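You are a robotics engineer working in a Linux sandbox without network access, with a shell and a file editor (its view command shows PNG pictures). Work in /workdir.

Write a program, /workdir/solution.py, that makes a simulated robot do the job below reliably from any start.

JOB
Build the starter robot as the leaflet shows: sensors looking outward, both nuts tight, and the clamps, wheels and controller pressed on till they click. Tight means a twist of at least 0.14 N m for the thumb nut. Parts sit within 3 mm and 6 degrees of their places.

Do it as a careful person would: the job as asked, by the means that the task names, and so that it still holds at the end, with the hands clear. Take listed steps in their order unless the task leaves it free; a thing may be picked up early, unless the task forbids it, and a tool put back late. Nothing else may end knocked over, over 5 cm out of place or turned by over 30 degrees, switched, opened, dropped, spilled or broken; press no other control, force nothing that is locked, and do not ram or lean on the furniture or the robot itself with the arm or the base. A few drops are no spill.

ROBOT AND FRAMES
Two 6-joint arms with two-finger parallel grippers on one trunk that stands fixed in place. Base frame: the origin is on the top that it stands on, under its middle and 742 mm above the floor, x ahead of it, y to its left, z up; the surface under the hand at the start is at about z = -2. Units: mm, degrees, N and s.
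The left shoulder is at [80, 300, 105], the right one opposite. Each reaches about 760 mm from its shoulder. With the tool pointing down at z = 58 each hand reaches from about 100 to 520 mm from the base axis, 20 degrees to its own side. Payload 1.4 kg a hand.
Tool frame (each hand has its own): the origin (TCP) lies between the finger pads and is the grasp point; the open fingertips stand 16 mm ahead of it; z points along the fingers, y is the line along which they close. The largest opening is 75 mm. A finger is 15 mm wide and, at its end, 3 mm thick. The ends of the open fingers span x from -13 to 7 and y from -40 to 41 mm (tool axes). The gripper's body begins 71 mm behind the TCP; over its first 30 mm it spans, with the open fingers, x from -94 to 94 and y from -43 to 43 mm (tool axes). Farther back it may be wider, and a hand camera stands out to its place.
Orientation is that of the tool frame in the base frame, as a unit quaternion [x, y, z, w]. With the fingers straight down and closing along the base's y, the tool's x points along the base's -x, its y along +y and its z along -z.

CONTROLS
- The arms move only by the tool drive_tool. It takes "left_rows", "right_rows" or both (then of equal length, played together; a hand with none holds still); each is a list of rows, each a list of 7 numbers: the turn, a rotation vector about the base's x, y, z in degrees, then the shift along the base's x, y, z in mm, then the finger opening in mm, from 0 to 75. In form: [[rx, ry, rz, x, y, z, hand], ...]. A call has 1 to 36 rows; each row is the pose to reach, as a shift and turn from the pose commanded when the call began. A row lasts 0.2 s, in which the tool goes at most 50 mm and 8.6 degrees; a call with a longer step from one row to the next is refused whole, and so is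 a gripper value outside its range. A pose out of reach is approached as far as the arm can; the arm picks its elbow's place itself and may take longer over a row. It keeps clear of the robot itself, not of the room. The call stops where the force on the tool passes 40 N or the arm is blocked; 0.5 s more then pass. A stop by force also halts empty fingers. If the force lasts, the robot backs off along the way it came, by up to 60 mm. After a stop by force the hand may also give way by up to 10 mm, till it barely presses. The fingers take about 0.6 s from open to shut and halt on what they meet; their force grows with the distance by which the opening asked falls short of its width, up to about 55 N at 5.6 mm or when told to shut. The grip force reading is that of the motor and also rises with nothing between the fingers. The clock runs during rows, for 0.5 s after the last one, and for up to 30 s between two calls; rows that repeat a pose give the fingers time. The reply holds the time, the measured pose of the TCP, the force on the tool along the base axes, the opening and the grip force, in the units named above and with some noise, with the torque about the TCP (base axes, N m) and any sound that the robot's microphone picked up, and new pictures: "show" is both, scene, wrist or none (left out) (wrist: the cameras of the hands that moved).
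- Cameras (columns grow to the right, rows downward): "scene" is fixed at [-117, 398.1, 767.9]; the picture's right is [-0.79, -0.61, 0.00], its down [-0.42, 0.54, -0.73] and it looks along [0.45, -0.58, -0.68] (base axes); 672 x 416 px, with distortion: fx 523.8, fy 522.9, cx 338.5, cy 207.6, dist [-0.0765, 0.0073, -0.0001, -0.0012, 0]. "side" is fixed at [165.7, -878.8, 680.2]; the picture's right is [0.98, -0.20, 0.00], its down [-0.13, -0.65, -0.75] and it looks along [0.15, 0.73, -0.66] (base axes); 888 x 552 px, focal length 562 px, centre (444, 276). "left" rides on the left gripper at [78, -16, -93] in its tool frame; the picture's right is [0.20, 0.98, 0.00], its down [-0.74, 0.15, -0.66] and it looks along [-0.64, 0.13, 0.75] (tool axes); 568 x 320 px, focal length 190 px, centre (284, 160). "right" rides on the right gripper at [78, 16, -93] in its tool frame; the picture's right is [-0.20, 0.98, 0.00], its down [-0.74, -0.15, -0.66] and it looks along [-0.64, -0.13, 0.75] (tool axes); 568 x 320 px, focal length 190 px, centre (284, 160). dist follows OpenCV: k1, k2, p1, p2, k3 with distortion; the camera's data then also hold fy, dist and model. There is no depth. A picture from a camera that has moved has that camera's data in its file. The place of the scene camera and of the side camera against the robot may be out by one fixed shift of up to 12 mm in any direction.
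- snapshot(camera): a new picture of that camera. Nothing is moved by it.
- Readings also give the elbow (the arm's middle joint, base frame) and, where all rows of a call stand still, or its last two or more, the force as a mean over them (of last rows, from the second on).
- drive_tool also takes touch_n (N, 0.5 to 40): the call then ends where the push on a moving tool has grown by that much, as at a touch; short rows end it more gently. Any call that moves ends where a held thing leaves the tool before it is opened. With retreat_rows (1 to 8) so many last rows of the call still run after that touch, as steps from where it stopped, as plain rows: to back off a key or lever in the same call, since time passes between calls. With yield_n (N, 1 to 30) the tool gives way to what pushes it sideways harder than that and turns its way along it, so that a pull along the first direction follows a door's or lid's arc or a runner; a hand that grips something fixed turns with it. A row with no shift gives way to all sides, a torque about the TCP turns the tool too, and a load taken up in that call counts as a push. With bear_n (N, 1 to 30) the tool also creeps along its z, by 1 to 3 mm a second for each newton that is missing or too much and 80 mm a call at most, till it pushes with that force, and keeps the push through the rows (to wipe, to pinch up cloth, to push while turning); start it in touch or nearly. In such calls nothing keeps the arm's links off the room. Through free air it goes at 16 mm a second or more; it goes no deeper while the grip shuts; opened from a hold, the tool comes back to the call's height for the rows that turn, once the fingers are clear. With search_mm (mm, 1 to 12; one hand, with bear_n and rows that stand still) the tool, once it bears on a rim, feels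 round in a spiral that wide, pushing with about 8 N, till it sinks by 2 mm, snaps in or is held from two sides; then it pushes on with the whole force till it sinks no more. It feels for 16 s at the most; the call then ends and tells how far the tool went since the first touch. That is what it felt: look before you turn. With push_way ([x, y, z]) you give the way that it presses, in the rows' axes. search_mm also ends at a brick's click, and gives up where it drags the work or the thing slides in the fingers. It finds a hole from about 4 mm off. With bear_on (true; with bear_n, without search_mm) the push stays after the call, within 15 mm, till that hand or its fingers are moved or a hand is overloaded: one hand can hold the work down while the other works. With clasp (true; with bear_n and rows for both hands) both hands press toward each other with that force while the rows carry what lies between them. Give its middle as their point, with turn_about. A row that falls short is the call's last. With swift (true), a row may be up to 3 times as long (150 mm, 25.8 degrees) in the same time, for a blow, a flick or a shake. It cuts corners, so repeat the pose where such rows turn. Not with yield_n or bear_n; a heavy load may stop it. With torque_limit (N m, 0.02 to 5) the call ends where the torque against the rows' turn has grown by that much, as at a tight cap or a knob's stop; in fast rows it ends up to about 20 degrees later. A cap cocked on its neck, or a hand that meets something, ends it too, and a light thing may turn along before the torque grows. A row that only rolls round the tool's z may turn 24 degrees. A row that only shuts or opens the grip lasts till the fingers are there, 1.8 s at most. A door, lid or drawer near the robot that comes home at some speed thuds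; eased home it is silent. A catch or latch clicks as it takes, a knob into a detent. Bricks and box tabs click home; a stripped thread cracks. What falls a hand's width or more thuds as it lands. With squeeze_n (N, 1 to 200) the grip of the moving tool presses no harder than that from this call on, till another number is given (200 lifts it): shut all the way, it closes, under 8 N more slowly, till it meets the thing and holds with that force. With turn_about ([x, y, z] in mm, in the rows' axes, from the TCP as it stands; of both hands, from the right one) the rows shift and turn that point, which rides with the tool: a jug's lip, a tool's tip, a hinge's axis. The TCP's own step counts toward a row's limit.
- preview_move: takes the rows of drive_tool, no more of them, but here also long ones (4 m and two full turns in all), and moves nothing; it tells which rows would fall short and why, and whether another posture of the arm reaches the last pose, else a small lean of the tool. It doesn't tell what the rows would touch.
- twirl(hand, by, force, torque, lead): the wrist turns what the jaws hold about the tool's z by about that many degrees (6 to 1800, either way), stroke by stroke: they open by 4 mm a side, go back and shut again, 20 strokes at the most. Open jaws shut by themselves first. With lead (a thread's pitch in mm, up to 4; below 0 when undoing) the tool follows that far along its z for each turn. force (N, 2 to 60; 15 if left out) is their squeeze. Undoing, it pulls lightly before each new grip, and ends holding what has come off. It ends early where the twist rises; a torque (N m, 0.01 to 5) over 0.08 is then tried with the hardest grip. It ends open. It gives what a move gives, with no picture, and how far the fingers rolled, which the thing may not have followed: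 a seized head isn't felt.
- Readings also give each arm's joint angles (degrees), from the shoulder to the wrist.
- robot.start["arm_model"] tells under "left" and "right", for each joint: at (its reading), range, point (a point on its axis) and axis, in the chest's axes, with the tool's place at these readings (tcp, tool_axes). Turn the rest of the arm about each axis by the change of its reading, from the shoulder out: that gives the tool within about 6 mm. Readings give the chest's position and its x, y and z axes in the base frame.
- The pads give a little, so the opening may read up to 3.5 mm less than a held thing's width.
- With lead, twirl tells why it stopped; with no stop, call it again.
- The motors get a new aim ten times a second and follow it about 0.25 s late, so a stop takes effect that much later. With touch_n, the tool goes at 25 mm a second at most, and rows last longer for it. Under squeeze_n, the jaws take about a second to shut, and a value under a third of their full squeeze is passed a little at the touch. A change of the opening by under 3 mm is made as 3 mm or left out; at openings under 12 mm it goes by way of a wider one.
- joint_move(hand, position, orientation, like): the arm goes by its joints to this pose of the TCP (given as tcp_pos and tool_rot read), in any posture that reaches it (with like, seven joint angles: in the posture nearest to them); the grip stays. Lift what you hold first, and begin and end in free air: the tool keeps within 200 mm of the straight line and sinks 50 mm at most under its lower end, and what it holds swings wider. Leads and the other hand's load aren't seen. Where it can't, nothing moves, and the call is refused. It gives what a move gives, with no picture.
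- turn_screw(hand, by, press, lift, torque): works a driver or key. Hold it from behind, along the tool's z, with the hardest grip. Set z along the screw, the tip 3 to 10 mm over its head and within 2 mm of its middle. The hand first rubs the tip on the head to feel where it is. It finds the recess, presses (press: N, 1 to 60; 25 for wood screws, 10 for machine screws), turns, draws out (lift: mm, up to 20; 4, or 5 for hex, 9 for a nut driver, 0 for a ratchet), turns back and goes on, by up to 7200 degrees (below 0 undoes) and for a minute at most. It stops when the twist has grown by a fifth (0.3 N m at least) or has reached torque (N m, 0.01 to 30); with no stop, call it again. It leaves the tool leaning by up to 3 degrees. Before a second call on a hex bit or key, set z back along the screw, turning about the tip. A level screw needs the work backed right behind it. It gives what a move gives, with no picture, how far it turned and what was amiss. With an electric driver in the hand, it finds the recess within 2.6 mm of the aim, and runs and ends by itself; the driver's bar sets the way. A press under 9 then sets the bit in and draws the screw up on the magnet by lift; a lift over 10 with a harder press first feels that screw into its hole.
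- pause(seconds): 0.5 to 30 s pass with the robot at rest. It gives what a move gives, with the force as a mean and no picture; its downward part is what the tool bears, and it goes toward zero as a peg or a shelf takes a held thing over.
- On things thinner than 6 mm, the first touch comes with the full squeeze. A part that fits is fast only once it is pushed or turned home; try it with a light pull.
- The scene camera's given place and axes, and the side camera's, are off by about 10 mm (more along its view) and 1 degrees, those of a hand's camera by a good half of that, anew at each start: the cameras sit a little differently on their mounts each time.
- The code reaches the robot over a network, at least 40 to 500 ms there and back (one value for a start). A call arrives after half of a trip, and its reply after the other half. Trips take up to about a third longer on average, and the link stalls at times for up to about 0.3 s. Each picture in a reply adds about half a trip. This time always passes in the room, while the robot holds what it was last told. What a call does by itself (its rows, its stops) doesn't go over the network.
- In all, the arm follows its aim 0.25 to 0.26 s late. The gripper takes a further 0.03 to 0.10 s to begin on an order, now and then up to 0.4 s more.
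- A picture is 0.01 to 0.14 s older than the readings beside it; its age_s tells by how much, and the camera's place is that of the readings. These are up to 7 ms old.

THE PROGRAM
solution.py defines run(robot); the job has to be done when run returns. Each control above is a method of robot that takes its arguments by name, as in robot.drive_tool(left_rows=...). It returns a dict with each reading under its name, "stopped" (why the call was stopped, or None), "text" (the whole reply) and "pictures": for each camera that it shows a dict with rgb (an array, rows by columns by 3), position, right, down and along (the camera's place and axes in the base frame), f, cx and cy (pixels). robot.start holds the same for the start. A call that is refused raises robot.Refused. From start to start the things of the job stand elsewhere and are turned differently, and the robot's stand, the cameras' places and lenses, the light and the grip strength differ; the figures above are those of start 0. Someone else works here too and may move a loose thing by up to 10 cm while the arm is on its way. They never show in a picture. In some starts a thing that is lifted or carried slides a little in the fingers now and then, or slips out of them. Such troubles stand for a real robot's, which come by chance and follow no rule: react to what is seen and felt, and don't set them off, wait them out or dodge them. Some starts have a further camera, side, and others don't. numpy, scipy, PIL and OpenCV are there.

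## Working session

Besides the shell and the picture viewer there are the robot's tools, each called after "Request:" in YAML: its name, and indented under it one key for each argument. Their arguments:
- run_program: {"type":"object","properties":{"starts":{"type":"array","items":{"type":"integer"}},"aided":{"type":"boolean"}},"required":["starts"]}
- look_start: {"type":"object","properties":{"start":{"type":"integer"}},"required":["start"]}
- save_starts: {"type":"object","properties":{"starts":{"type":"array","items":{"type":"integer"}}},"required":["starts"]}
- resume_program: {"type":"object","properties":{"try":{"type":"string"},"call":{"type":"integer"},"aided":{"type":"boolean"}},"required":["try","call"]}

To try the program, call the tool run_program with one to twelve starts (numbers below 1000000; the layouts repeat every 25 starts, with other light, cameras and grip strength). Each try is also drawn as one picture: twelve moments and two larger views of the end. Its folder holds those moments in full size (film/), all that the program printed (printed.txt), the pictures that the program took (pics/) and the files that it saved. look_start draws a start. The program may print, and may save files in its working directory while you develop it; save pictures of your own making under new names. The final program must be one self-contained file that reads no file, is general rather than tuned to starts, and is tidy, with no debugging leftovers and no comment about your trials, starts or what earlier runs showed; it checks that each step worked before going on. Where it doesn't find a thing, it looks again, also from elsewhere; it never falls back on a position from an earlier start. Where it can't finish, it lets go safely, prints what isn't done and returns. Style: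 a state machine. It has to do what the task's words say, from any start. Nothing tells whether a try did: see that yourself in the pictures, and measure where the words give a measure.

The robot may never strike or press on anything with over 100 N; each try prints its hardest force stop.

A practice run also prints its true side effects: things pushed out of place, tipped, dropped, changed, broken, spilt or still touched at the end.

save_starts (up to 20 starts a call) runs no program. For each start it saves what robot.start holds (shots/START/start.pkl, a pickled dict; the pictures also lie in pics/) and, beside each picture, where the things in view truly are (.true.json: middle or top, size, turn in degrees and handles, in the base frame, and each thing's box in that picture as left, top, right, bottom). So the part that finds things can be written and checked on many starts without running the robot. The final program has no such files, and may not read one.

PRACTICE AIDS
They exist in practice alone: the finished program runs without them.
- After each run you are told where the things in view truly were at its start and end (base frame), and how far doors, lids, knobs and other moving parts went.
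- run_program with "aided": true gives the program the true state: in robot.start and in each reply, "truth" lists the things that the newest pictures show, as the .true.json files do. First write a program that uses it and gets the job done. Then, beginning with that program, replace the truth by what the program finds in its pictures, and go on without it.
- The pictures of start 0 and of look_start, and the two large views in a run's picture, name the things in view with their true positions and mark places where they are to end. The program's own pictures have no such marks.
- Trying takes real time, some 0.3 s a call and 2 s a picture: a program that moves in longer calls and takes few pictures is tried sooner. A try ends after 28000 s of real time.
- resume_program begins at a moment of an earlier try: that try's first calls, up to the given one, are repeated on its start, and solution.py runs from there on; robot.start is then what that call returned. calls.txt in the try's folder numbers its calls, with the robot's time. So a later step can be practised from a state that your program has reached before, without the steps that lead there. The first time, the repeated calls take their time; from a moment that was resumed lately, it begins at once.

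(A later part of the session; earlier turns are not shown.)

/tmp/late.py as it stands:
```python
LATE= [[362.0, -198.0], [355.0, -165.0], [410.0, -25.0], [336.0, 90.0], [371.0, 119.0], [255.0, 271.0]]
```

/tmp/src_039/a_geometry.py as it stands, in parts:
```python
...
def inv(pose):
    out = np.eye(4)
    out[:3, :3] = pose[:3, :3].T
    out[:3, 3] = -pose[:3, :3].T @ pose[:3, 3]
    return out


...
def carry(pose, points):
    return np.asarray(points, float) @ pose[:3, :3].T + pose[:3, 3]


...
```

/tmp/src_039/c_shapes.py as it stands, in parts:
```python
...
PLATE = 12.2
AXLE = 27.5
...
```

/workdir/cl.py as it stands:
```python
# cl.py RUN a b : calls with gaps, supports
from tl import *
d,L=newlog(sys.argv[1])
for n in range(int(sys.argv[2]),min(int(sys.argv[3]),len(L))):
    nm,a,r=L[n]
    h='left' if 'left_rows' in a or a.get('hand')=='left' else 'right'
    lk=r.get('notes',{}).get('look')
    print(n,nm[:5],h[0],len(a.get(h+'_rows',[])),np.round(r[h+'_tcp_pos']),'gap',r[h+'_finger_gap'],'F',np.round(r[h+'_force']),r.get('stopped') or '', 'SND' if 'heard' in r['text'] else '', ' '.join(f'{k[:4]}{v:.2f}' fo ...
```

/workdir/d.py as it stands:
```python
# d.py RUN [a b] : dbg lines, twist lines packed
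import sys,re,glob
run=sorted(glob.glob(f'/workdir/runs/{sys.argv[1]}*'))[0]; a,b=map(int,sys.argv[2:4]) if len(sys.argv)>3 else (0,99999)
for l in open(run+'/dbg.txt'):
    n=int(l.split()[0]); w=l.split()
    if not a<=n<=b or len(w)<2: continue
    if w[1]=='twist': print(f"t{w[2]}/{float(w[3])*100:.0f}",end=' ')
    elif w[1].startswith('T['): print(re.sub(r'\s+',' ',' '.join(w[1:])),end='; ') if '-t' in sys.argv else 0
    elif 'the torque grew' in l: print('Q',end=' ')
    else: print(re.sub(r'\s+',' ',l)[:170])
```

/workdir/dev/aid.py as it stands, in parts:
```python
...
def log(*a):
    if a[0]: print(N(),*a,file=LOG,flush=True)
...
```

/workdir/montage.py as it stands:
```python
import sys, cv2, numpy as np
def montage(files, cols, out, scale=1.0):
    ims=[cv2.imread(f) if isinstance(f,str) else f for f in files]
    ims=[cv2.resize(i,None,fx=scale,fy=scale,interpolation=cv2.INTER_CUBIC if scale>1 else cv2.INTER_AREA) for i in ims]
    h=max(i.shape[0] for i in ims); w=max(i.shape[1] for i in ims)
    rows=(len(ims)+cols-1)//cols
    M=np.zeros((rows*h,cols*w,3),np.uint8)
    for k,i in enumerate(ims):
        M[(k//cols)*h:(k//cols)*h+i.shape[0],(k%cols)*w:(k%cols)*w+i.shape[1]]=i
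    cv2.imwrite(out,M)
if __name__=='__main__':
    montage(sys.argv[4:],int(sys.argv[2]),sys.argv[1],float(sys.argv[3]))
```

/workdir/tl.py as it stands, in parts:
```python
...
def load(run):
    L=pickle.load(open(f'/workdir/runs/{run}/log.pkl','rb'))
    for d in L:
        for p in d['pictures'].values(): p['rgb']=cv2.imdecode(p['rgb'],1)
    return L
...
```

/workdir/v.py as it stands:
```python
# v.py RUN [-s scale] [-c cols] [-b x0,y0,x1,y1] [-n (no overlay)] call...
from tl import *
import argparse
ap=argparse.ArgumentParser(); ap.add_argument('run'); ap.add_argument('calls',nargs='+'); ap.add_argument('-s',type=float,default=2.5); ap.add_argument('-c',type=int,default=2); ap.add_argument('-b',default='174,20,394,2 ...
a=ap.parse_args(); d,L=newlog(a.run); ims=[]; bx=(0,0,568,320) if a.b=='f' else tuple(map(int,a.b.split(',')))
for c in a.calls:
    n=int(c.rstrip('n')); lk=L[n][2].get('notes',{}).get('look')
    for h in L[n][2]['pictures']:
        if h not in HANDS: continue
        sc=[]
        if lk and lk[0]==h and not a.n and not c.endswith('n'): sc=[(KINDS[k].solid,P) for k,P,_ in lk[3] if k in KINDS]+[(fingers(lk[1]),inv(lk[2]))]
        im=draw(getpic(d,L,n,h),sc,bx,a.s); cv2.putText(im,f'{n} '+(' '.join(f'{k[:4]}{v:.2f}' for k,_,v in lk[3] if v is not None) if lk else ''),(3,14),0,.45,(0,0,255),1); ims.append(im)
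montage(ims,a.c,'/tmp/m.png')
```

View /tmp/m.png

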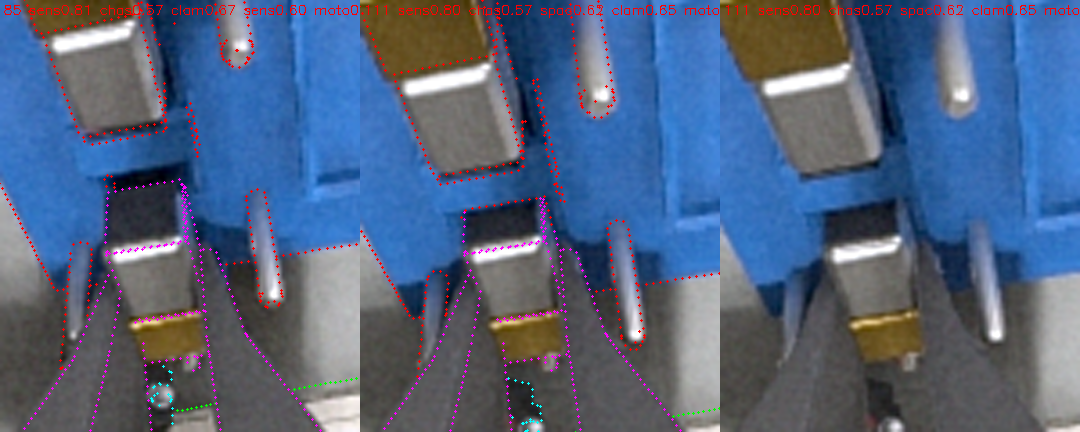

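```bash
cd /workdir && cat dev/aid.py dev/rec.py exp/b2.py mk.sh late.py; ls runs/040_start6/state* runs/040_start16/state* | tr '\n' ' '
```

```text
np.set_printoptions(precision=1,suppress=True,linewidth=200)
TRUE={'robot chassis':('chassis',0),'motor clamp':('clamp',180),'wall sensor':('sensor',0),'drive wheel':('wheel',197),'spacer':('spacer',0),'thumb nut':('nut',0),'yellow battery':('battery',0),'deck board':('deck',0),'square motor':('motor',0)}
def note(**k): REC.log[-1][2].setdefault('notes',{}).update(k)
def N(): return len(REC.log)-1
_look=Watcher.look
def look(self,arm,reply,*wanted):
    s=_look(self,arm,reply,*wanted)
    note(**{'look':(arm.hand,arm.gap,arm.mount,[(t.kind.name,inv(arm.camera)@self.pose(t),s.get(t)) for t in self.things])})
    return s
Watcher.look=look
def from_truth(w,robot):
    for t in robot.start['truth']:
        if t['name'] in TRUE:
            n,y=TRUE[t['name']]; k=KINDS[n]
            th=w.add(k,SAME,shift(*t['centre'][:2])@turn(z=t['yaw']+y)@shift(*-k.solid.middle[:2]),(1,1,12 if n=='wheel' else 2))
            if n=='chassis': w.chassis=th
    for arm in w.arms:
        w.find_mount(arm,[(Picture(robot.start['pictures'][arm.hand]),arm.gap,arm.camera[2,:3])])
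def extra(reply):
    return ' | '.join(l for l in reply['text'].split('\n') if not re.match(r'clock|left_|right_|chest|\w+ joints allow|truth|pictures|stops so far',l))[:260]
NAMES={k:v[0] for k,v in TRUE.items()}
_scan=Surveyor.scan
def scan(self,arm,reply):
    _scan(self,arm,reply)
    note(**{'look':(arm.hand,arm.gap,arm.mount,[(t.kind.name,inv(arm.camera)@self.pose(t),None) for t in self.things])})
Surveyor.scan=scan
def report(w):
    T=[e[2]['truth'] for e in REC.log if 'truth' in e[2]]; out=[]
    for t in (T[-1] if T else []):
        if t['name'] not in NAMES: continue
        e=min([(length(w.middle(th)[:2]-t['centre'][:2])) for th in w.all_of(KINDS[NAMES[t['name']]])],default=999)
        out.append(f"{e:.0f}" if e<12 else f"{NAMES[t['name']]}{t['centre'][:2]}:{e:.0f}")
    print('err',*out,'| lack',[k.name for k in w.lacking([k for k in KINDS.values() if k.colours])],'unsure',[(t.kind.name,w.middle(t)[:2].round().tolist()) for t in w.things if w.loose(t) and not t.sure],'table',round(w.world.table,1))


LOG=open('dbg.txt','w') if __name__!='solution' and 'newlog' not in globals() else None
def log(*a):
    if a[0]: print(N(),*a,file=LOG,flush=True)
def tilts(sts): return [round(np.arcsin((s.station.pose@s.twin@s.grasp.tool)[2,0])/RAD) for s in sts if hasattr(s.station,'pose')]
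_take=Room.take_in
def take_in(self,reply):
    if N() and extra(reply): log('   >',extra(reply))
    return _take(self,reply)
Room.take_in=take_in
def snapshot(w):
    idx=lambda x,xs:next((i for i,y in enumerate(xs) if y is x),None)
    return dict(state=w.world.state,cov=w.world.cov,unseen=w.unseen,upset=[k.name for k in w.upset],
      things=[(t.kind.name,t.place,t.offset,idx(t.offset,t.kind.rests),idx(t.seat,SEATS),t.belief,t.lead,t.home,t in w.things,idx(w.holder(t),w.arms),t.screwed) for t in w.things+[f for f in w.fitted if f not in w.things]],
      arms=[(a.mount,a.command,a.opening,a.first_hold,a.held and idx(a.grasp,a.held.kind.grasps)) for a in w.arms])
def save(w):
    pickle.dump(snapshot(w),open(f'state_{N()}.pkl','wb')); note(world=(w.world.state,None,[(t.kind.name,t.place,t.offset) for t in w.things]))
def restore(w,s):
    w.world.state,w.world.cov,w.unseen,w.upset=s['state'],s['cov'],s['unseen'],{KINDS[k] for k in s['upset']}
    w.things=[]
    for k,p,o,r,se,b,l,h,known,arm,*more in s['things']:
        t=Thing(KINDS[k],p,o if r is None else KINDS[k].rests[r],None if se is None else SEATS[se],b,l,h,*more)
        if known: w.things.append(t)
        if t.seat: w.fitted.append(t)
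        if t.seat and h: t.offset=t.seat.pose
        if arm is not None: w.arms[arm].held=t
    w.leaflet=w.all_of(KINDS['leaflet'])[0]; w.views*=6
    for a,v in zip(w.arms,s['arms']):
        a.mount,a.command,a.opening,a.first_hold,g=v
        if a.held: a.grasp=a.held.kind.grasps[g]
STATES=[]
def resume(w):
    if STATES: restore(w,min(STATES,key=lambda s:sum(np.abs(v[1]-a.joints).sum() if v[1] is not None else 5 for v,a in zip(s['arms'],w.arms))))
    return bool(STATES)
def where(e): return [(f.name,f.lineno) for f in traceback.extract_tb(e.__traceback__)][1:5]
def truth(w,thing,stance=None):
    seat=stance.station.seat if stance else thing.seat
    T=next((e[2]['truth'] for e in REC.log[::-1] if 'truth' in e[2]),[]); c=[t for t in T if t['name']=='robot chassis']
    if not c: return ''
    c=c[0]; C=inv(shift(*c['centre'])@turn(z=c['yaw'])@shift(z=-24.5)); want=carry(seat.pose,seat.kind.solid.middle)
    o=[(carry(C,t['centre'])-want,t['tilt']) for t in T if NAMES.get(t['name'],t['name'].split()[-1])==thing.kind.name or thing.kind.name in t['name']]
    o=min(o,key=lambda e:length(e[0]),default=None)
    return f"T{c['centre']}{c['yaw']:.0f}/{c['tilt']} ".replace('.0','')+(f"{o[0].round().astype(int)}/{o[1]}" if o and length(o[0])<60 else '-')


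class Stop(Exception):
    def __init__(s,w,*a): save(w)




import pickle, time, traceback
class Rec:
    def __init__(s, robot):
        s.r=robot; s.start=robot.start
        for h in ('left','right'):
            if h not in s.start['pictures']: s.start['pictures'][h]=robot.snapshot(camera=h)['pictures'][h]
        s.Refused=robot.Refused; s.log=[]; s.keep('start',{},robot.start)
    def keep(s,name,args,r):
        d={k:v for k,v in r.items() if k!='pictures'}
        d['pictures']={c:{k:v for k,v in p.items() if k!='rgb'} for c,p in r.get('pictures',{}).items()}
        s.log.append((name,args,d))
    def __getattr__(s,name):
        def f(**a):
            try: r=getattr(s.r,name)(**a)
            except s.Refused as e:
                s.log.append((name,a,{'refused':str(e)})); raise
            s.keep(name,a,r); return r
        return f
def run(robot):
    global REC
    REC=Rec(robot)
    try: main(REC)
    except Exception as e: print("CRASH",repr(e)[:150],[(f.name,f.lineno) for f in traceback.extract_tb(e.__traceback__)][-5:])
    finally: pickle.dump(REC.log,open('log.pkl','wb'))
def main(robot):
    w=Builder(robot)
    c=[t['centre'][:2] for t in robot.start.get('truth',[]) if 'chassis' in t['name']]
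    if c and any(length(np.subtract(c[0],p))<3 for p in globals().get('LATE',[])):
        SEATS[:]=[s for s in SEATS if s.kind.name not in ('motor','clamp','wheel','sensor')]
    w.build(w.choose if resume(w) else w.orient)
    print('home',sum(t.home for t in w.fitted),'of',len(SEATS),'calls',N())
#!/bin/bash
# [RESUME="runs/X/state_N.pkl ..."] ./mk.sh exp/X.py
cd /workdir; cat src/*.py dev/rec.py dev/aid.py "$@" > solution.py
for r in $RESUME; do echo "import base64; STATES.append(pickle.loads(base64.b64decode('$(base64 -w0 $r)')))" >> solution.py; done
python3 -c "import solution"
import sys,json
print('LATE=',[[t['centre'][:2] for t in json.load(open(f'shots/{s}/pics/000_scene.true.json'))['things']+json.load(open(f'shots/{s}/pics/000_side.true.json'))['things'] if 'chassis' in t['name']][0] for s in sys.argv[1:]])
runs/040_start16/state_105.pkl runs/040_start16/state_148.pkl runs/040_start16/state_204.pkl runs/040_start16/state_229.pkl runs/040_start16/state_23.pkl runs/040_start16/state_250.pkl runs/040_start16/state_275.pkl runs/040_start16/state_395.pkl runs/040_start16/state_416.pkl runs/040_start16/state_43.pkl runs/040_start16/state_444.pkl runs/040_start16/state_458.pkl runs/040_start16/state_579.pkl runs/040_start16/state_679.pkl runs/040_start16/state_73.pkl runs/040_start16/state_758.pkl runs/040_start16/state_766.pkl runs/040_start16/state_777.pkl runs/040_start16/state_779.pkl runs/040_start16/state_791.pkl runs/040_start16/state_794.pkl runs/040_start16/state_808.pkl runs/040_start16/state_814.pkl runs/040_start6/state_116.pkl runs/040_start6/state_129.pkl runs/040_start6/state_143.pkl runs/040_start6/state_147.pkl runs/040_start6/state_172.pkl runs/040_start6/state_19.pkl runs/040_start6/state_198.pkl runs/040_start6/state_64.pkl 
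```

```bash
cd /workdir && python3 d.py 040_start15 | cut -c1-118 | tail -28; echo; python3 d.py 040_start20 | cut -c1-118 | head -22
```

```text
85 plan clamp 38 right [ 174.8 -160.2] [ 435. -150.] [0, 0] 
96 picked -1.2 [ 0. -0.3 0. 0.9 -0. 2.1] 
101 set 0.0 
102 release 6.0 -0.2 
104 plan clamp 25 right [ 436.4 -149.8] [ 253.1 -100. ] [34, -45] 
113 picked -1.0 [ 0. 0.1 -0. -2.2 -0.1 3.4] 
115 TROUBLE Lost('the clamp is not where it was') [('deliver', 2310), ('set_down', 1936), ('watch', 1877)] 
117 plan clamp 24 right [ 219.9 -102.6] [ 430.1 -154.9] [-45] 
122 set -0.6 
123 release 10.0 0.0 
125 plan clamp 4 right [ 435.9 -151. ] [357.1 0.8] [0, 0] 
135 picked -0.4 [ 0. -0. -0. 0.6 -0.1 -2.4] 
139 above [-0.1 0.1 0. -0.3 0.1 17. ] T[338, 34, 16]-117/0 [ 0 0 18]/0 
140 in [-0. -0.2 -0.2 1.6 -0.3 10.1] [-1.6 -1.9 0. ] T[338, 34, 16]-117/0 [ 2 0 11]/0 
141 in [ 0. 0. -0.2 0.6 -0. 5.4] [0.8 1. 0. ] T[338, 34, 16]-117/0 [1 1 6]/0 
142 in [ 0.1 0.1 -0.3 0.2 -0.1 4.7] [0.1 0.3 4.8] T[339, 34, 16]-117/0 [1 0 6]/0 
144 release 5.199999999999999 0.4 
145 fitted clamp False 1.2 0.79 T[339, 34, 16]-117/0 [-1 0 2]/0 
162 fitted clamp False 2.1 0.51 T[339, 34, 16]-117/0 [0 0 2]/0 
162 TROUBLE Trouble('the clamp is not fast') [('fasten', 2335)] 
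180 fitted clamp False 1.9 0.7 T[339, 34, 16]-117/0 [0 0 2]/0 
180 TROUBLE Trouble('the clamp is not fast') [('fasten', 2335)] 
198 fitted clamp False 2.5 0.71 T[339, 34, 16]-117/0 [0 0 2]/0 
198 TROUBLE Trouble('the clamp is not fast') [('fasten', 2335)] 
214 fitted clamp False 2.1 0.65 T[339, 34, 16]-117/0 [0 0 2]/0 
214 TROUBLE Trouble('the clamp is not fast') [('fasten', 2335)] 
229 fitted clamp False 1.6 0.66 T[339, 33, 16]-117/0 [-1 0 2]/0 
229 TROUBLE Trouble('the clamp is not fast') [('fasten', 2335)] 

7 leaflet [500.8 -28.6] -136 251 
11 leaflet [483.9 -29.5] -132 373 
15 leaflet [483.9 -35.2] -135 462 
22 leaflet [483.7 -40.8] -137 612 
22 plan battery 18 left [629.6 253.7] [360.8 132.1] [-34, -34] 
34 picked -0.7 [-0.1 0.5 0.2 0.2 0.5 -0.7] 
38 above [-0.1 0.3 0. -0. 0.4 4.8] T[371, 119, 18]-165/0 [-1 0 2]/1 
39 in [0.3 0.7 0.3 0.3 1.3 3.1] [-0.3 -0.2 1.1] T[373, 118, 18]-165/0 [-1 1 1]/1 
40 in [0.8 0.8 0.2 0.9 1.3 3.2] [-1.1 0. 1.3] T[376, 117, 18]-165/0 [-1 0 1]/1 
42 wiggled [ 1. 0.7 0.1 -2. 0.3 3.2] [-1.1 -0.4 0.6] T[378, 118, 18]-166/0 [-1 -1 1]/1 
43 in [0.5 0.4 1. 1. 0.9 2.9] [-1.3 0.7 1.3] T[380, 118, 18]-166/0 [0 0 1]/1 
45 wiggled [ 0.6 0.7 1. -1.8 0.1 2.9] [ 0.4 -1. 1.9] T[381, 118, 18]-166/0 [-1 0 1]/1 
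46 in [0.7 0.9 0.2 0.7 1.1 2.5] [-1.5 1.4 1.7] T[383, 118, 18]-167/0 [-1 1 1]/2 
49 above [-0. -0.1 -0. 0.7 -0. 6. ] T[384, 117, 18]-167/0 [-1 -1 3]/1 
50 in [0.4 0.3 0.6 0.9 0.8 2.7] [ 0.2 -0.2 1. ] T[386, 118, 18]-167/0 [-1 0 1]/1 
51 in [0.7 0.9 0.5 0.9 1.1 2.8] [-1.5 -0.4 1.7] T[388, 117, 18]-168/0 [-2 0 1]/2 
53 wiggled [ 1. 1. 0.5 -3. -1.3 3.1] [-0.6 -0.3 0.6] T[392, 119, 18]-168/0 [-1 -1 1]/2 
54 in [0.6 0.7 1.2 1.2 0.6 2.8] [0.2 0.7 1. ] T[393, 119, 18]-169/0 [ 0 -1 1]/1 
57 wiggled [ 0.3 0.7 1.1 -3.7 0.7 2.7] [-1.3 1.2 1.7] T[397, 119, 18]-169/0 [0 0 1]/1 
58 in [0.3 0.9 0.6 1.2 0.8 2.8] [ 0.6 -0.3 2.2] T[397, 119, 18]-169/0 [0 0 1]/2 
63 above [-0.1 0.1 -0. -0.3 -0.1 5.3] T[397, 119, 18]-169/0 [-3 -1 3]/1 
64 in [ 0.6 1. -0.2 -3. 2.2 5.1] [ 0. -0.1 2.8] T[397, 119, 18]-169/0 [-5 1 2]/2 
```

```bash
cd /workdir && python3 cl.py 040_start15 142 163 | cut -c1-100; python3 v.py 040_start15 145n 157n 162n -s 2.4 -c 3 -b 209,40,359,190 && echo ok
```

```text
142 drive r 4 [348.  -1.  37.] gap 13.4 F [0. 0. 5.]   chas0.56 clam0.69 nut0.57 deck0.00 cont0.68
143 drive r 1 [347.  -1.  38.] gap 13.4 F [1. 2. 2.]   
144 drive r 1 [347.  -2.  38.] gap 19.4 F [0. 1. 1.]   
145 drive r 7 [347.  -3.  77.] gap 19.4 F [2. 3. 1.]   chas0.57 clam0.79 nut0.58 deck0.62 whee0.78
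146 drive r 24 [ 191. -299.  109.] gap 19.4 F [ 1. -0. -0.]   
147 drive l 36 [347.  24.  88.] gap 0.0 F [-1.  1. -0.]   
148 drive l 1 [347.  24.  88.] gap 0.0 F [-1.  0. -0.]   chas0.48 batt0.75 spac0.77 whee0.82
149 drive l 4 [362.  21.  66.] gap 0.0 F [0. 0. 0.]   chas0.50 batt0.75 spac0.69 whee0.76
150 drive l 4 [365.  22.  58.] gap 0.0 F [-4.  2. -0.]   
151 drive l 4 [367.  19.  47.] gap 0.0 F [ 2. -2.  1.]   chas0.47 batt0.75 spac0.76 whee0.65
152 drive l 4 [366.  17.  40.] gap 0.0 F [1. 1. 0.]   
153 drive l 2 [366.  17.  39.] gap 0.0 F [2. 0. 3.]   
154 drive l 1 [366.  17.  39.] gap 0.0 F [ 2. -2.  4.]   
155 drive l 1 [366.  17.  39.] gap 0.0 F [ 3. -2.  5.]   
156 drive l 9 [365.  19.  34.] gap 0.0 F [-1.  2. 26.]   
157 drive l 8 [367.  18.  38.] gap 0.0 F [-2.  2.  5.]   chas0.49 batt0.79 spac0.00 whee0.60
158 drive l 10 [364.  21.  30.] gap 0.0 F [-2.  2. 28.]   
159 drive l 9 [368.  19.  38.] gap 0.0 F [-1.  2.  6.]   chas0.50 batt0.71 spac0.77 whee0.59
160 drive l 11 [365.  22.  29.] gap 0.0 F [ 0.  0. 32.]   
161 drive l 11 [367.  19.  37.] gap 0.0 F [0. 0. 6.]   chas0.50 batt0.68 spac0.00 whee0.60
162 drive l 7 [361.  28.  64.] gap 0.0 F [-0. -0.  0.]   chas0.45 clam0.51 batt0.73 spac0.73 whee0.7
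ok
```

View /tmp/m.png

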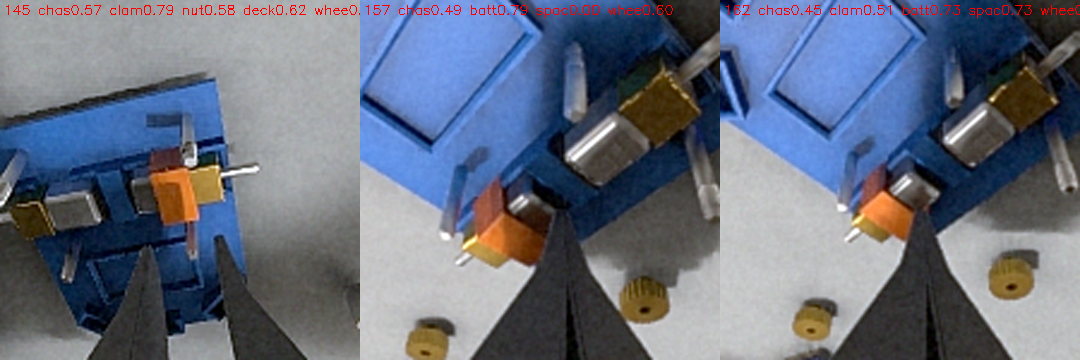

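```bash
cd /workdir && cat > t_tmp.py <<'E'
from tl import *
for d in sorted(glob.glob('runs/039_*')+glob.glob('runs/040_*')):
    L=pickle.load(open(d+'/log.pkl','rb')); prev=-9
    for n,(nm,a,r) in enumerate(L):
        lk=r.get('notes',{}).get('look')
        if not lk or lk[1]>1 or n<2: continue
        h=lk[0]; F=L[n-1][2].get(h+'_force',[0,0,0])
        P=[P for k,P,_ in lk[3] if k=='chassis']
        if not P or F[2]<10: continue
        T=inv(P[0])@inv(lk[2]); tip=carry(T,(0,0,16))
        if abs(tip[1]-AXLE)>15: continue
        s=np.sign(tip[0]); tops=carry(inv(T),[(s*26.1,6.5,PLATE+31),(s*33.05,48.55,PLATE+37)])
        if n-prev>2: print('\n'+d[5:],n,'tip',(tip-(24*s,AXLE,PLATE+19)).round(1),'tilt',round(np.degrees(np.arcsin(T[2,0]))),'short',tops[0].round(),'long',tops[1].round(),end=' ')
        print(round(F[2]),'SNAP' if 'heard' in L[n-1][2]['text'] else '',end=' '); prev=n
E
python3 t_tmp.py
```

```text
039_start15 149 tip [-4.2  2.8  6. ] tilt -11 short [  5. -24.   9.] long [-22.   9.   8.] 23  28  31  
039_start15 163 tip [ 0.5 -2.6  1.5] tilt -1 short [-19.   2.   6.] long [23.  9. -1.] 18 SNAP 
039_start19 128 tip [0.3 1.2 2.3] tilt -1 short [20. -9.  6.] long [-13.  18.   0.] 20 SNAP 
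039_start19 422 tip [-1.3 -0.4  3.8] tilt -10 short [-21.  -7.  12.] long [11. 19. -1.] 22  27  30  
039_start19 435 tip [-0.1 -0.4  2.9] tilt -11 short [-22.   2.  11.] long [18.  9. -3.] 19 SNAP 
039_start3 134 tip [-0.8 -2.3  1.9] tilt 0 short [ -3. -19.   6.] long [-10.  23.  -0.] 18 SNAP 
039_start3 202 tip [ 0.9 -0.5  2. ] tilt -1 short [  3. -21.   6.] long [10. 21. -0.] 18 SNAP 
039_start8 208 tip [ 1.6 -0.5  1.8] tilt -1 short [  4. -21.   6.] long [11. 21. -0.] 21 SNAP 
040_start0 146 tip [-0.3  0.4  1.9] tilt 0 short [20.  9.  6.] long [-13. -19.   0.] 21 SNAP 
040_start0 218 tip [-0.5  2.1  2.5] tilt -1 short [23.  1.  6.] long [-19.   9.   1.] 22 SNAP 
040_start12 157 tip [ 1.2 -0.   1.7] tilt 0 short [20. -8.  6.] long [-13.  19.  -1.] 20 SNAP 
040_start12 238 tip [ 1.5 -0.2  2.1] tilt 0 short [-10.  19.   6.] long [ 17. -14.  -0.] 21 SNAP 
040_start15 157 tip [-3.5  3.3  6.2] tilt -11 short [  6. -24.   9.] long [-22.   9.   8.] 26  28  32  
040_start15 175 tip [ 0.8 -1.7  3.6] tilt -10 short [-10.  17.   9.] long [ 16. -16.  -1.] 22  29  29  
040_start15 193 tip [-2.   1.8  6. ] tilt -11 short [ 16. -15.   7.] long [-24.  -0.   8.] 25  29  30  
040_start15 209 tip [ 1.3 -1.5  3.1] tilt -10 short [-10.  17.   9.] long [ 15. -16.  -2.] 22  30  30  
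040_start15 224 tip [2.2 0.6 3.4] tilt -10 short [-2. 21.  7.] long [  4. -21.   1.] 22  28  32  
040_start8 162 tip [-1.7 -4.6  1.6] tilt -1 short [-14.  -9.   6.] long [26.  6. -1.] 21 SNAP 
040_start8 213 tip [-1.6 -0.5  2.1] tilt 0 short [21. -4.  6.] long [-21. -11.  -0.] 22 SNAP 
```

```bash
cd /workdir && grep -h "fitted battery" runs/0[34]*/dbg.txt | cut -c1-100; python3 v.py 040_start20 43 43n -s 3.4 -c 2 -b 204,70,364,200 && echo ok
```

```text
313  fitted battery True 0.9 0.84 T[242, 210, 18]-134/0 [0 0 0]/0
310  fitted battery True 0.2 0.8 T[297, -238, 23]-9/0 [ 0  0 -1]/1
42  fitted battery True 0.2 0.68 T[362, -198, 16]55/0 [-1  0 -1]/1
47  fitted battery True -0.0 0.8 T[410, -25, 16]165/0 [ 1  0 -1]/0
350  fitted battery True -1.4 0.85 T[352, 38, 17]156/0 [ 0  0 -2]/0
43  fitted battery True -0.2 0.82 T[335, 91, 16]-83/0 [ 0  0 -1]/1
221  fitted battery True -1.0 0.84 T[262, 246, 17]88/0 [ 0  0 -1]/1
49  fitted battery True 0.5 0.79 T[357, -166, 15]-107/0 [ 0  0 -1]/0
ok
```

View /tmp/m.png

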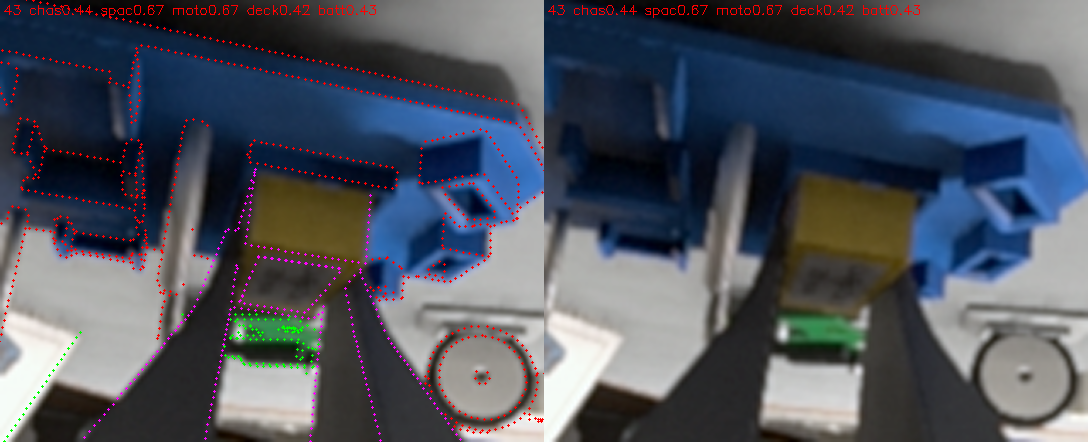

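```bash
cd /workdir && python3 d.py 040_start8 215 800 | cut -c1-118 | grep -v " in \[\|wiggled" | head -48; cat off.py
```

```text
223 picked -1.0 [0. 0.1 0.1 1.1 0.1 0. ] 
228 above [ 0.4 -0.9 -0.2 16.7 -0.2 0.4] T[295, 138, 20]-67/0 [16 0 -1]/89 
233 release 8.0 0.1 
234 fitted wheel False 3.3 0.7 T[293, 141, 20]-67/0 [ 2 0 -1]/90 
243 > heard: snap 
243 squeezed 20 53.4 T[292, 141, 20]-66/0 [ 1 0 -1]/90 
244 release 9.600000000000001 0.3 
245 fitted wheel True 1.2 0.5 T[292, 143, 20]-66/0 [ 1 0 -1]/90 
245 plan wheel 13 left [235.3 -16. ] [291.5 197. ] [-23, -22] 
257 picked -0.8 [-0. -0.2 0.1 -0.6 0.1 1.2] 
261 above [ -0.4 0.4 -0. -13. -0.2 -0.1] T[292, 143, 20]-66/0 - 
282 above [ -0. -0.2 -0.1 -12.2 -0.8 0.3] T[296, 132, 20]-68/0 - 
305 above [ 0.3 -0.2 0.1 -12.3 0.1 -0.6] T[299, 123, 20]-70/0 - 
324 above [ 0.1 -0. -0.1 -12.6 0.9 1.3] T[300, 118, 20]-70/0 - 
337 above [ 0. 0.1 -0. -13.1 -1.2 -0.6] T[302, 107, 20]-70/0 - 
353 above [ -0.1 0. -0.2 -12.2 0.5 -0.5] T[304, 95, 20]-70/0 - 
353 TROUBLE Trouble('the wheel does not go in') [('deliver', 2306), ('fit', 2078)] 
355 plan wheel 12 left [308.6 185.4] [307.4 149.7] [-22] 
359 above [ -0.1 0.5 0.2 -13.7 -0.5 -0.3] T[304, 95, 20]-70/0 - 
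372 above [ 0.1 -0.2 -0.1 -12.4 0.9 -0.4] T[308, 80, 20]-74/0 - 
387 above [ -0. 0. -0.1 -13.3 -0.2 1. ] T[308, 78, 20]-74/0 - 
408 above [ 0.1 -0.2 -0. -11.9 -0.6 -0.3] T[310, 68, 20]-76/0 - 
422 above [ -0.3 0. -0.1 -13.3 0.6 -0.2] T[310, 65, 20]-77/0 - 
440 above [ -0. -0.2 0.2 -12.7 -1.7 1. ] T[313, 46, 20]-82/0 - 
440 TROUBLE Trouble('the wheel does not go in') [('deliver', 2306), ('fit', 2078)] 
447 set -0.7 
448 release 10.0 0.2 
450 plan wheel 17 right [109.3 48.5] [327.6 95. ] [-11, -11] 
464 picked -1.0 [ 0. -0. -0. 1.2 -0.2 1.2] 
473 above [ 0. -0.1 -0.1 -11.9 0.6 1.3] T[313, 46, 20]-82/0 - 
488 above [ -0.1 -0.2 -0.1 -12.5 -0.7 0.1] T[313, 35, 20]-85/0 - 
499 above [ 0.3 -0.3 0.1 -12.7 0.7 -0.9] T[314, 30, 20]-87/0 - 
517 above [ -0.1 0.1 0.1 -13.3 0.4 -0.2] T[314, 22, 20]-88/0 - 
532 above [ 0.1 -0.2 -0.3 -12.6 -1.2 0.2] T[314, 10, 20]-89/0 - 
547 above [ -0. -0. -0.1 -13.2 1.6 -0.2] T[315, 0, 20]-91/0 - 
547 TROUBLE Trouble('the wheel does not go in') [('deliver', 2306), ('fit', 2078)] 
549 plan wheel 3 right [323.9 47.6] [336. 45.6] [-11] 
553 above [ -0.2 -0.1 0. -12.1 -0.5 -0.4] T[314, -2, 20]-90/0 - 
568 above [ -0. -0.1 -0.1 -12.5 0.9 -0.7] T[314, -19, 20]-93/0 - 
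589 above [ -0.2 0.1 -0.1 -11.6 -0.8 0.1] T[313, -23, 20]-93/0 - 
607 above [ 0.1 -0.2 -0.2 -12.6 -0.2 -0.7] T[313, -30, 20]-95/0 - 
622 above [ -0.1 -0.1 -0. -12.3 0.8 -0.4] T[313, -36, 20]-95/0 - 
644 above [ -0.1 -0.2 -0.1 -12. -1.6 0.3] T[311, -41, 20]-95/0 - 
644 TROUBLE Trouble('the wheel does not go in') [('deliver', 2306), ('fit', 2078)] 
651 set -0.6 
652 release 10.0 0.0 
654 plan wheel 6 right [ 308.4 -324.5] [336.4 3.3] [-22, -23] 
665 picked -1.0 [-0. -0.1 -0. 0.3 -0.2 0.5] 
# offline restore: from off import *; w,L=at('039_start12',33)
from t_sv import *
import t_sv
def at(run,n=None):
    d,L=newlog(run); t_sv.REC=Rec(Fake(full(d,L,0))); w=Builder(t_sv.REC)
    ns=sorted(int(re.findall(r'_(\d+).pkl',f)[0]) for f in glob.glob(d+'/state_*.pkl')); n=max(k for k in ns if n is None or k<=n)
    w.take_in(L[n][2]); restore(w,pickle.load(open(f'{d}/state_{n}.pkl','rb'))); return w,L
def show(w):
    print('; '.join(f"{t.kind.name} {w.middle(t)[:2].round().astype(int).tolist()} {yaw_of(w.pose(t)):.0f}{'' if t.sure or not w.loose(t) else '?'}{'' if t.offset is SAME else '*'}" for t in w.things if not t.seat))
import tl,time
tl.log=lambda *a:print(*a); tl.tilts=tilts
def why(w,arm,T,gap=14,obs=None,load=None):
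    b=w.clearance(arm,T,gap,[],load); return round(float(b),1),[(ob[0].name,round(float(v),1)) for ob in (w.obstacles() if obs is None else obs) if (v:=w.clearance(arm,T,gap,[ob],load))<min(b,3)]
def whys(w,s,k=6):
    for side in (0,1):
      c=s.costs[side]
      for j in np.argsort(c.ravel())[:k]:
        i,tw=np.unravel_index(j,c.shape); p=s.kind.grasps[i].pinch; tool=w.over_floor(s.tools[i,tw],p)
        if np.isfinite(c[i,tw]): print(side,round(c[i,tw],1),p.width,tool[:3,2],round(tool[2,3]-s.tools[i,tw,2,3],1),[why(w,w.arms[side],T,p.width+3 if s.seat else p.gap,s.obstacles) for T in (tool,s.hovers[i,tw])])
```

```bash
cd /workdir && python3 d.py 040_start8 261 305 | cut -c1-100; python3 d.py 040_start8 473 488 | cut -c1-100;  python3 v.py 040_start8 262 262n 474 474n -s 3.2 -c 2 -b 204,50,374,190 && echo ok
```

```text
261 above [ -0.4 0.4 -0. -13. -0.2 -0.1] T[292, 143, 20]-66/0 - 
262 in [-0.1 0.3 0.5 -8.9 0. -0.5] [-1. 1.9 3.4] T[292, 142, 20]-66/0 - 
263 in [ 0.1 0.4 0.4 -8.7 0.1 -0.5] [-0.4 1.5 2.7] T[292, 140, 20]-66/0 - 
272 wiggled [ 0.8 -0.3 1.1 -7.1 -0.9 -1.2] [ 0. 5.1 17.3] T[293, 139, 20]-66/0 - 
273 in [ 0.2 0.5 0.3 -8.5 -0.7 -0.6] [-0.7 1.4 0.2] T[294, 136, 20]-66/0 - 
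276 wiggled [-0. 0.4 0. -6.4 4.3 -0.5] [-3.8 0.9 -0.7] T[295, 135, 20]-68/0 - 
277 in [ 0.6 0.2 2.3 -8.4 2. -0.6] [0.5 0.9 2.5] T[296, 132, 20]-68/0 - 
282 above [ -0. -0.2 -0.1 -12.2 -0.8 0.3] T[296, 132, 20]-68/0 - 
283 in [ 0.2 0.3 0.6 -8.8 -0.3 0.3] [-0.3 0.8 -0.3] T[296, 131, 20]-68/0 - 
284 in [ 0.2 0.3 -0.2 -9. -0.1 1.2] [-1.4 0.3 -0.4] T[297, 129, 20]-68/0 - 
293 wiggled [ 0.7 -0.2 0.5 -7.7 -0.3 -1. ] [ 0.7 3.1 12.6] T[297, 128, 20]-68/0 - 
294 in [ 0. 0.2 1.4 -8.6 -2.6 0.8] [-0.1 0.8 -0.7] T[298, 125, 20]-69/0 - 
301 wiggled [-2. 0.2 1.9 -8.1 1.8 -1.1] [-1.7 0.5 3.9] T[298, 124, 20]-70/0 - 
302 in [-0.2 0.2 1.3 -8.4 -1.1 0.3] [0. 0.8 0. ] T[299, 123, 20]-70/0 - 
305 above [ 0.3 -0.2 0.1 -12.3 0.1 -0.6] T[299, 123, 20]-70/0 - 
473 above [ 0. -0.1 -0.1 -11.9 0.6 1.3] T[313, 46, 20]-82/0 - 
474 in [ 0.1 0.7 0. -10.7 0.1 -0.7] [0. 1.4 1.4] T[313, 46, 20]-82/0 - 
475 in [ 0.2 1.1 0.1 -10.8 0.1 -0.7] [0.3 1.2 1.3] T[313, 46, 20]-82/0 - 
477 wiggled [-0.2 0.7 -0.2 -6. 2.5 0.2] [-1.5 -1.6 -0.1] T[314, 42, 20]-84/0 - 
478 in [ 0.2 1.4 1.6 -9.9 -0. -0.5] [0.8 1.5 1.4] T[314, 42, 20]-84/0 - 
482 wiggled [-0.6 0.1 1.5 -4.1 -2. 3. ] [-1.8 -0.8 0.4] T[313, 36, 20]-84/0 - 
483 in [-0.3 0.7 1.6 -9.6 -1.1 -0.7] [-0.2 1.8 1.9] T[313, 35, 20]-85/0 - 
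488 above [ -0.1 -0.2 -0.1 -12.5 -0.7 0.1] T[313, 35, 20]-85/0 - 
ok
```

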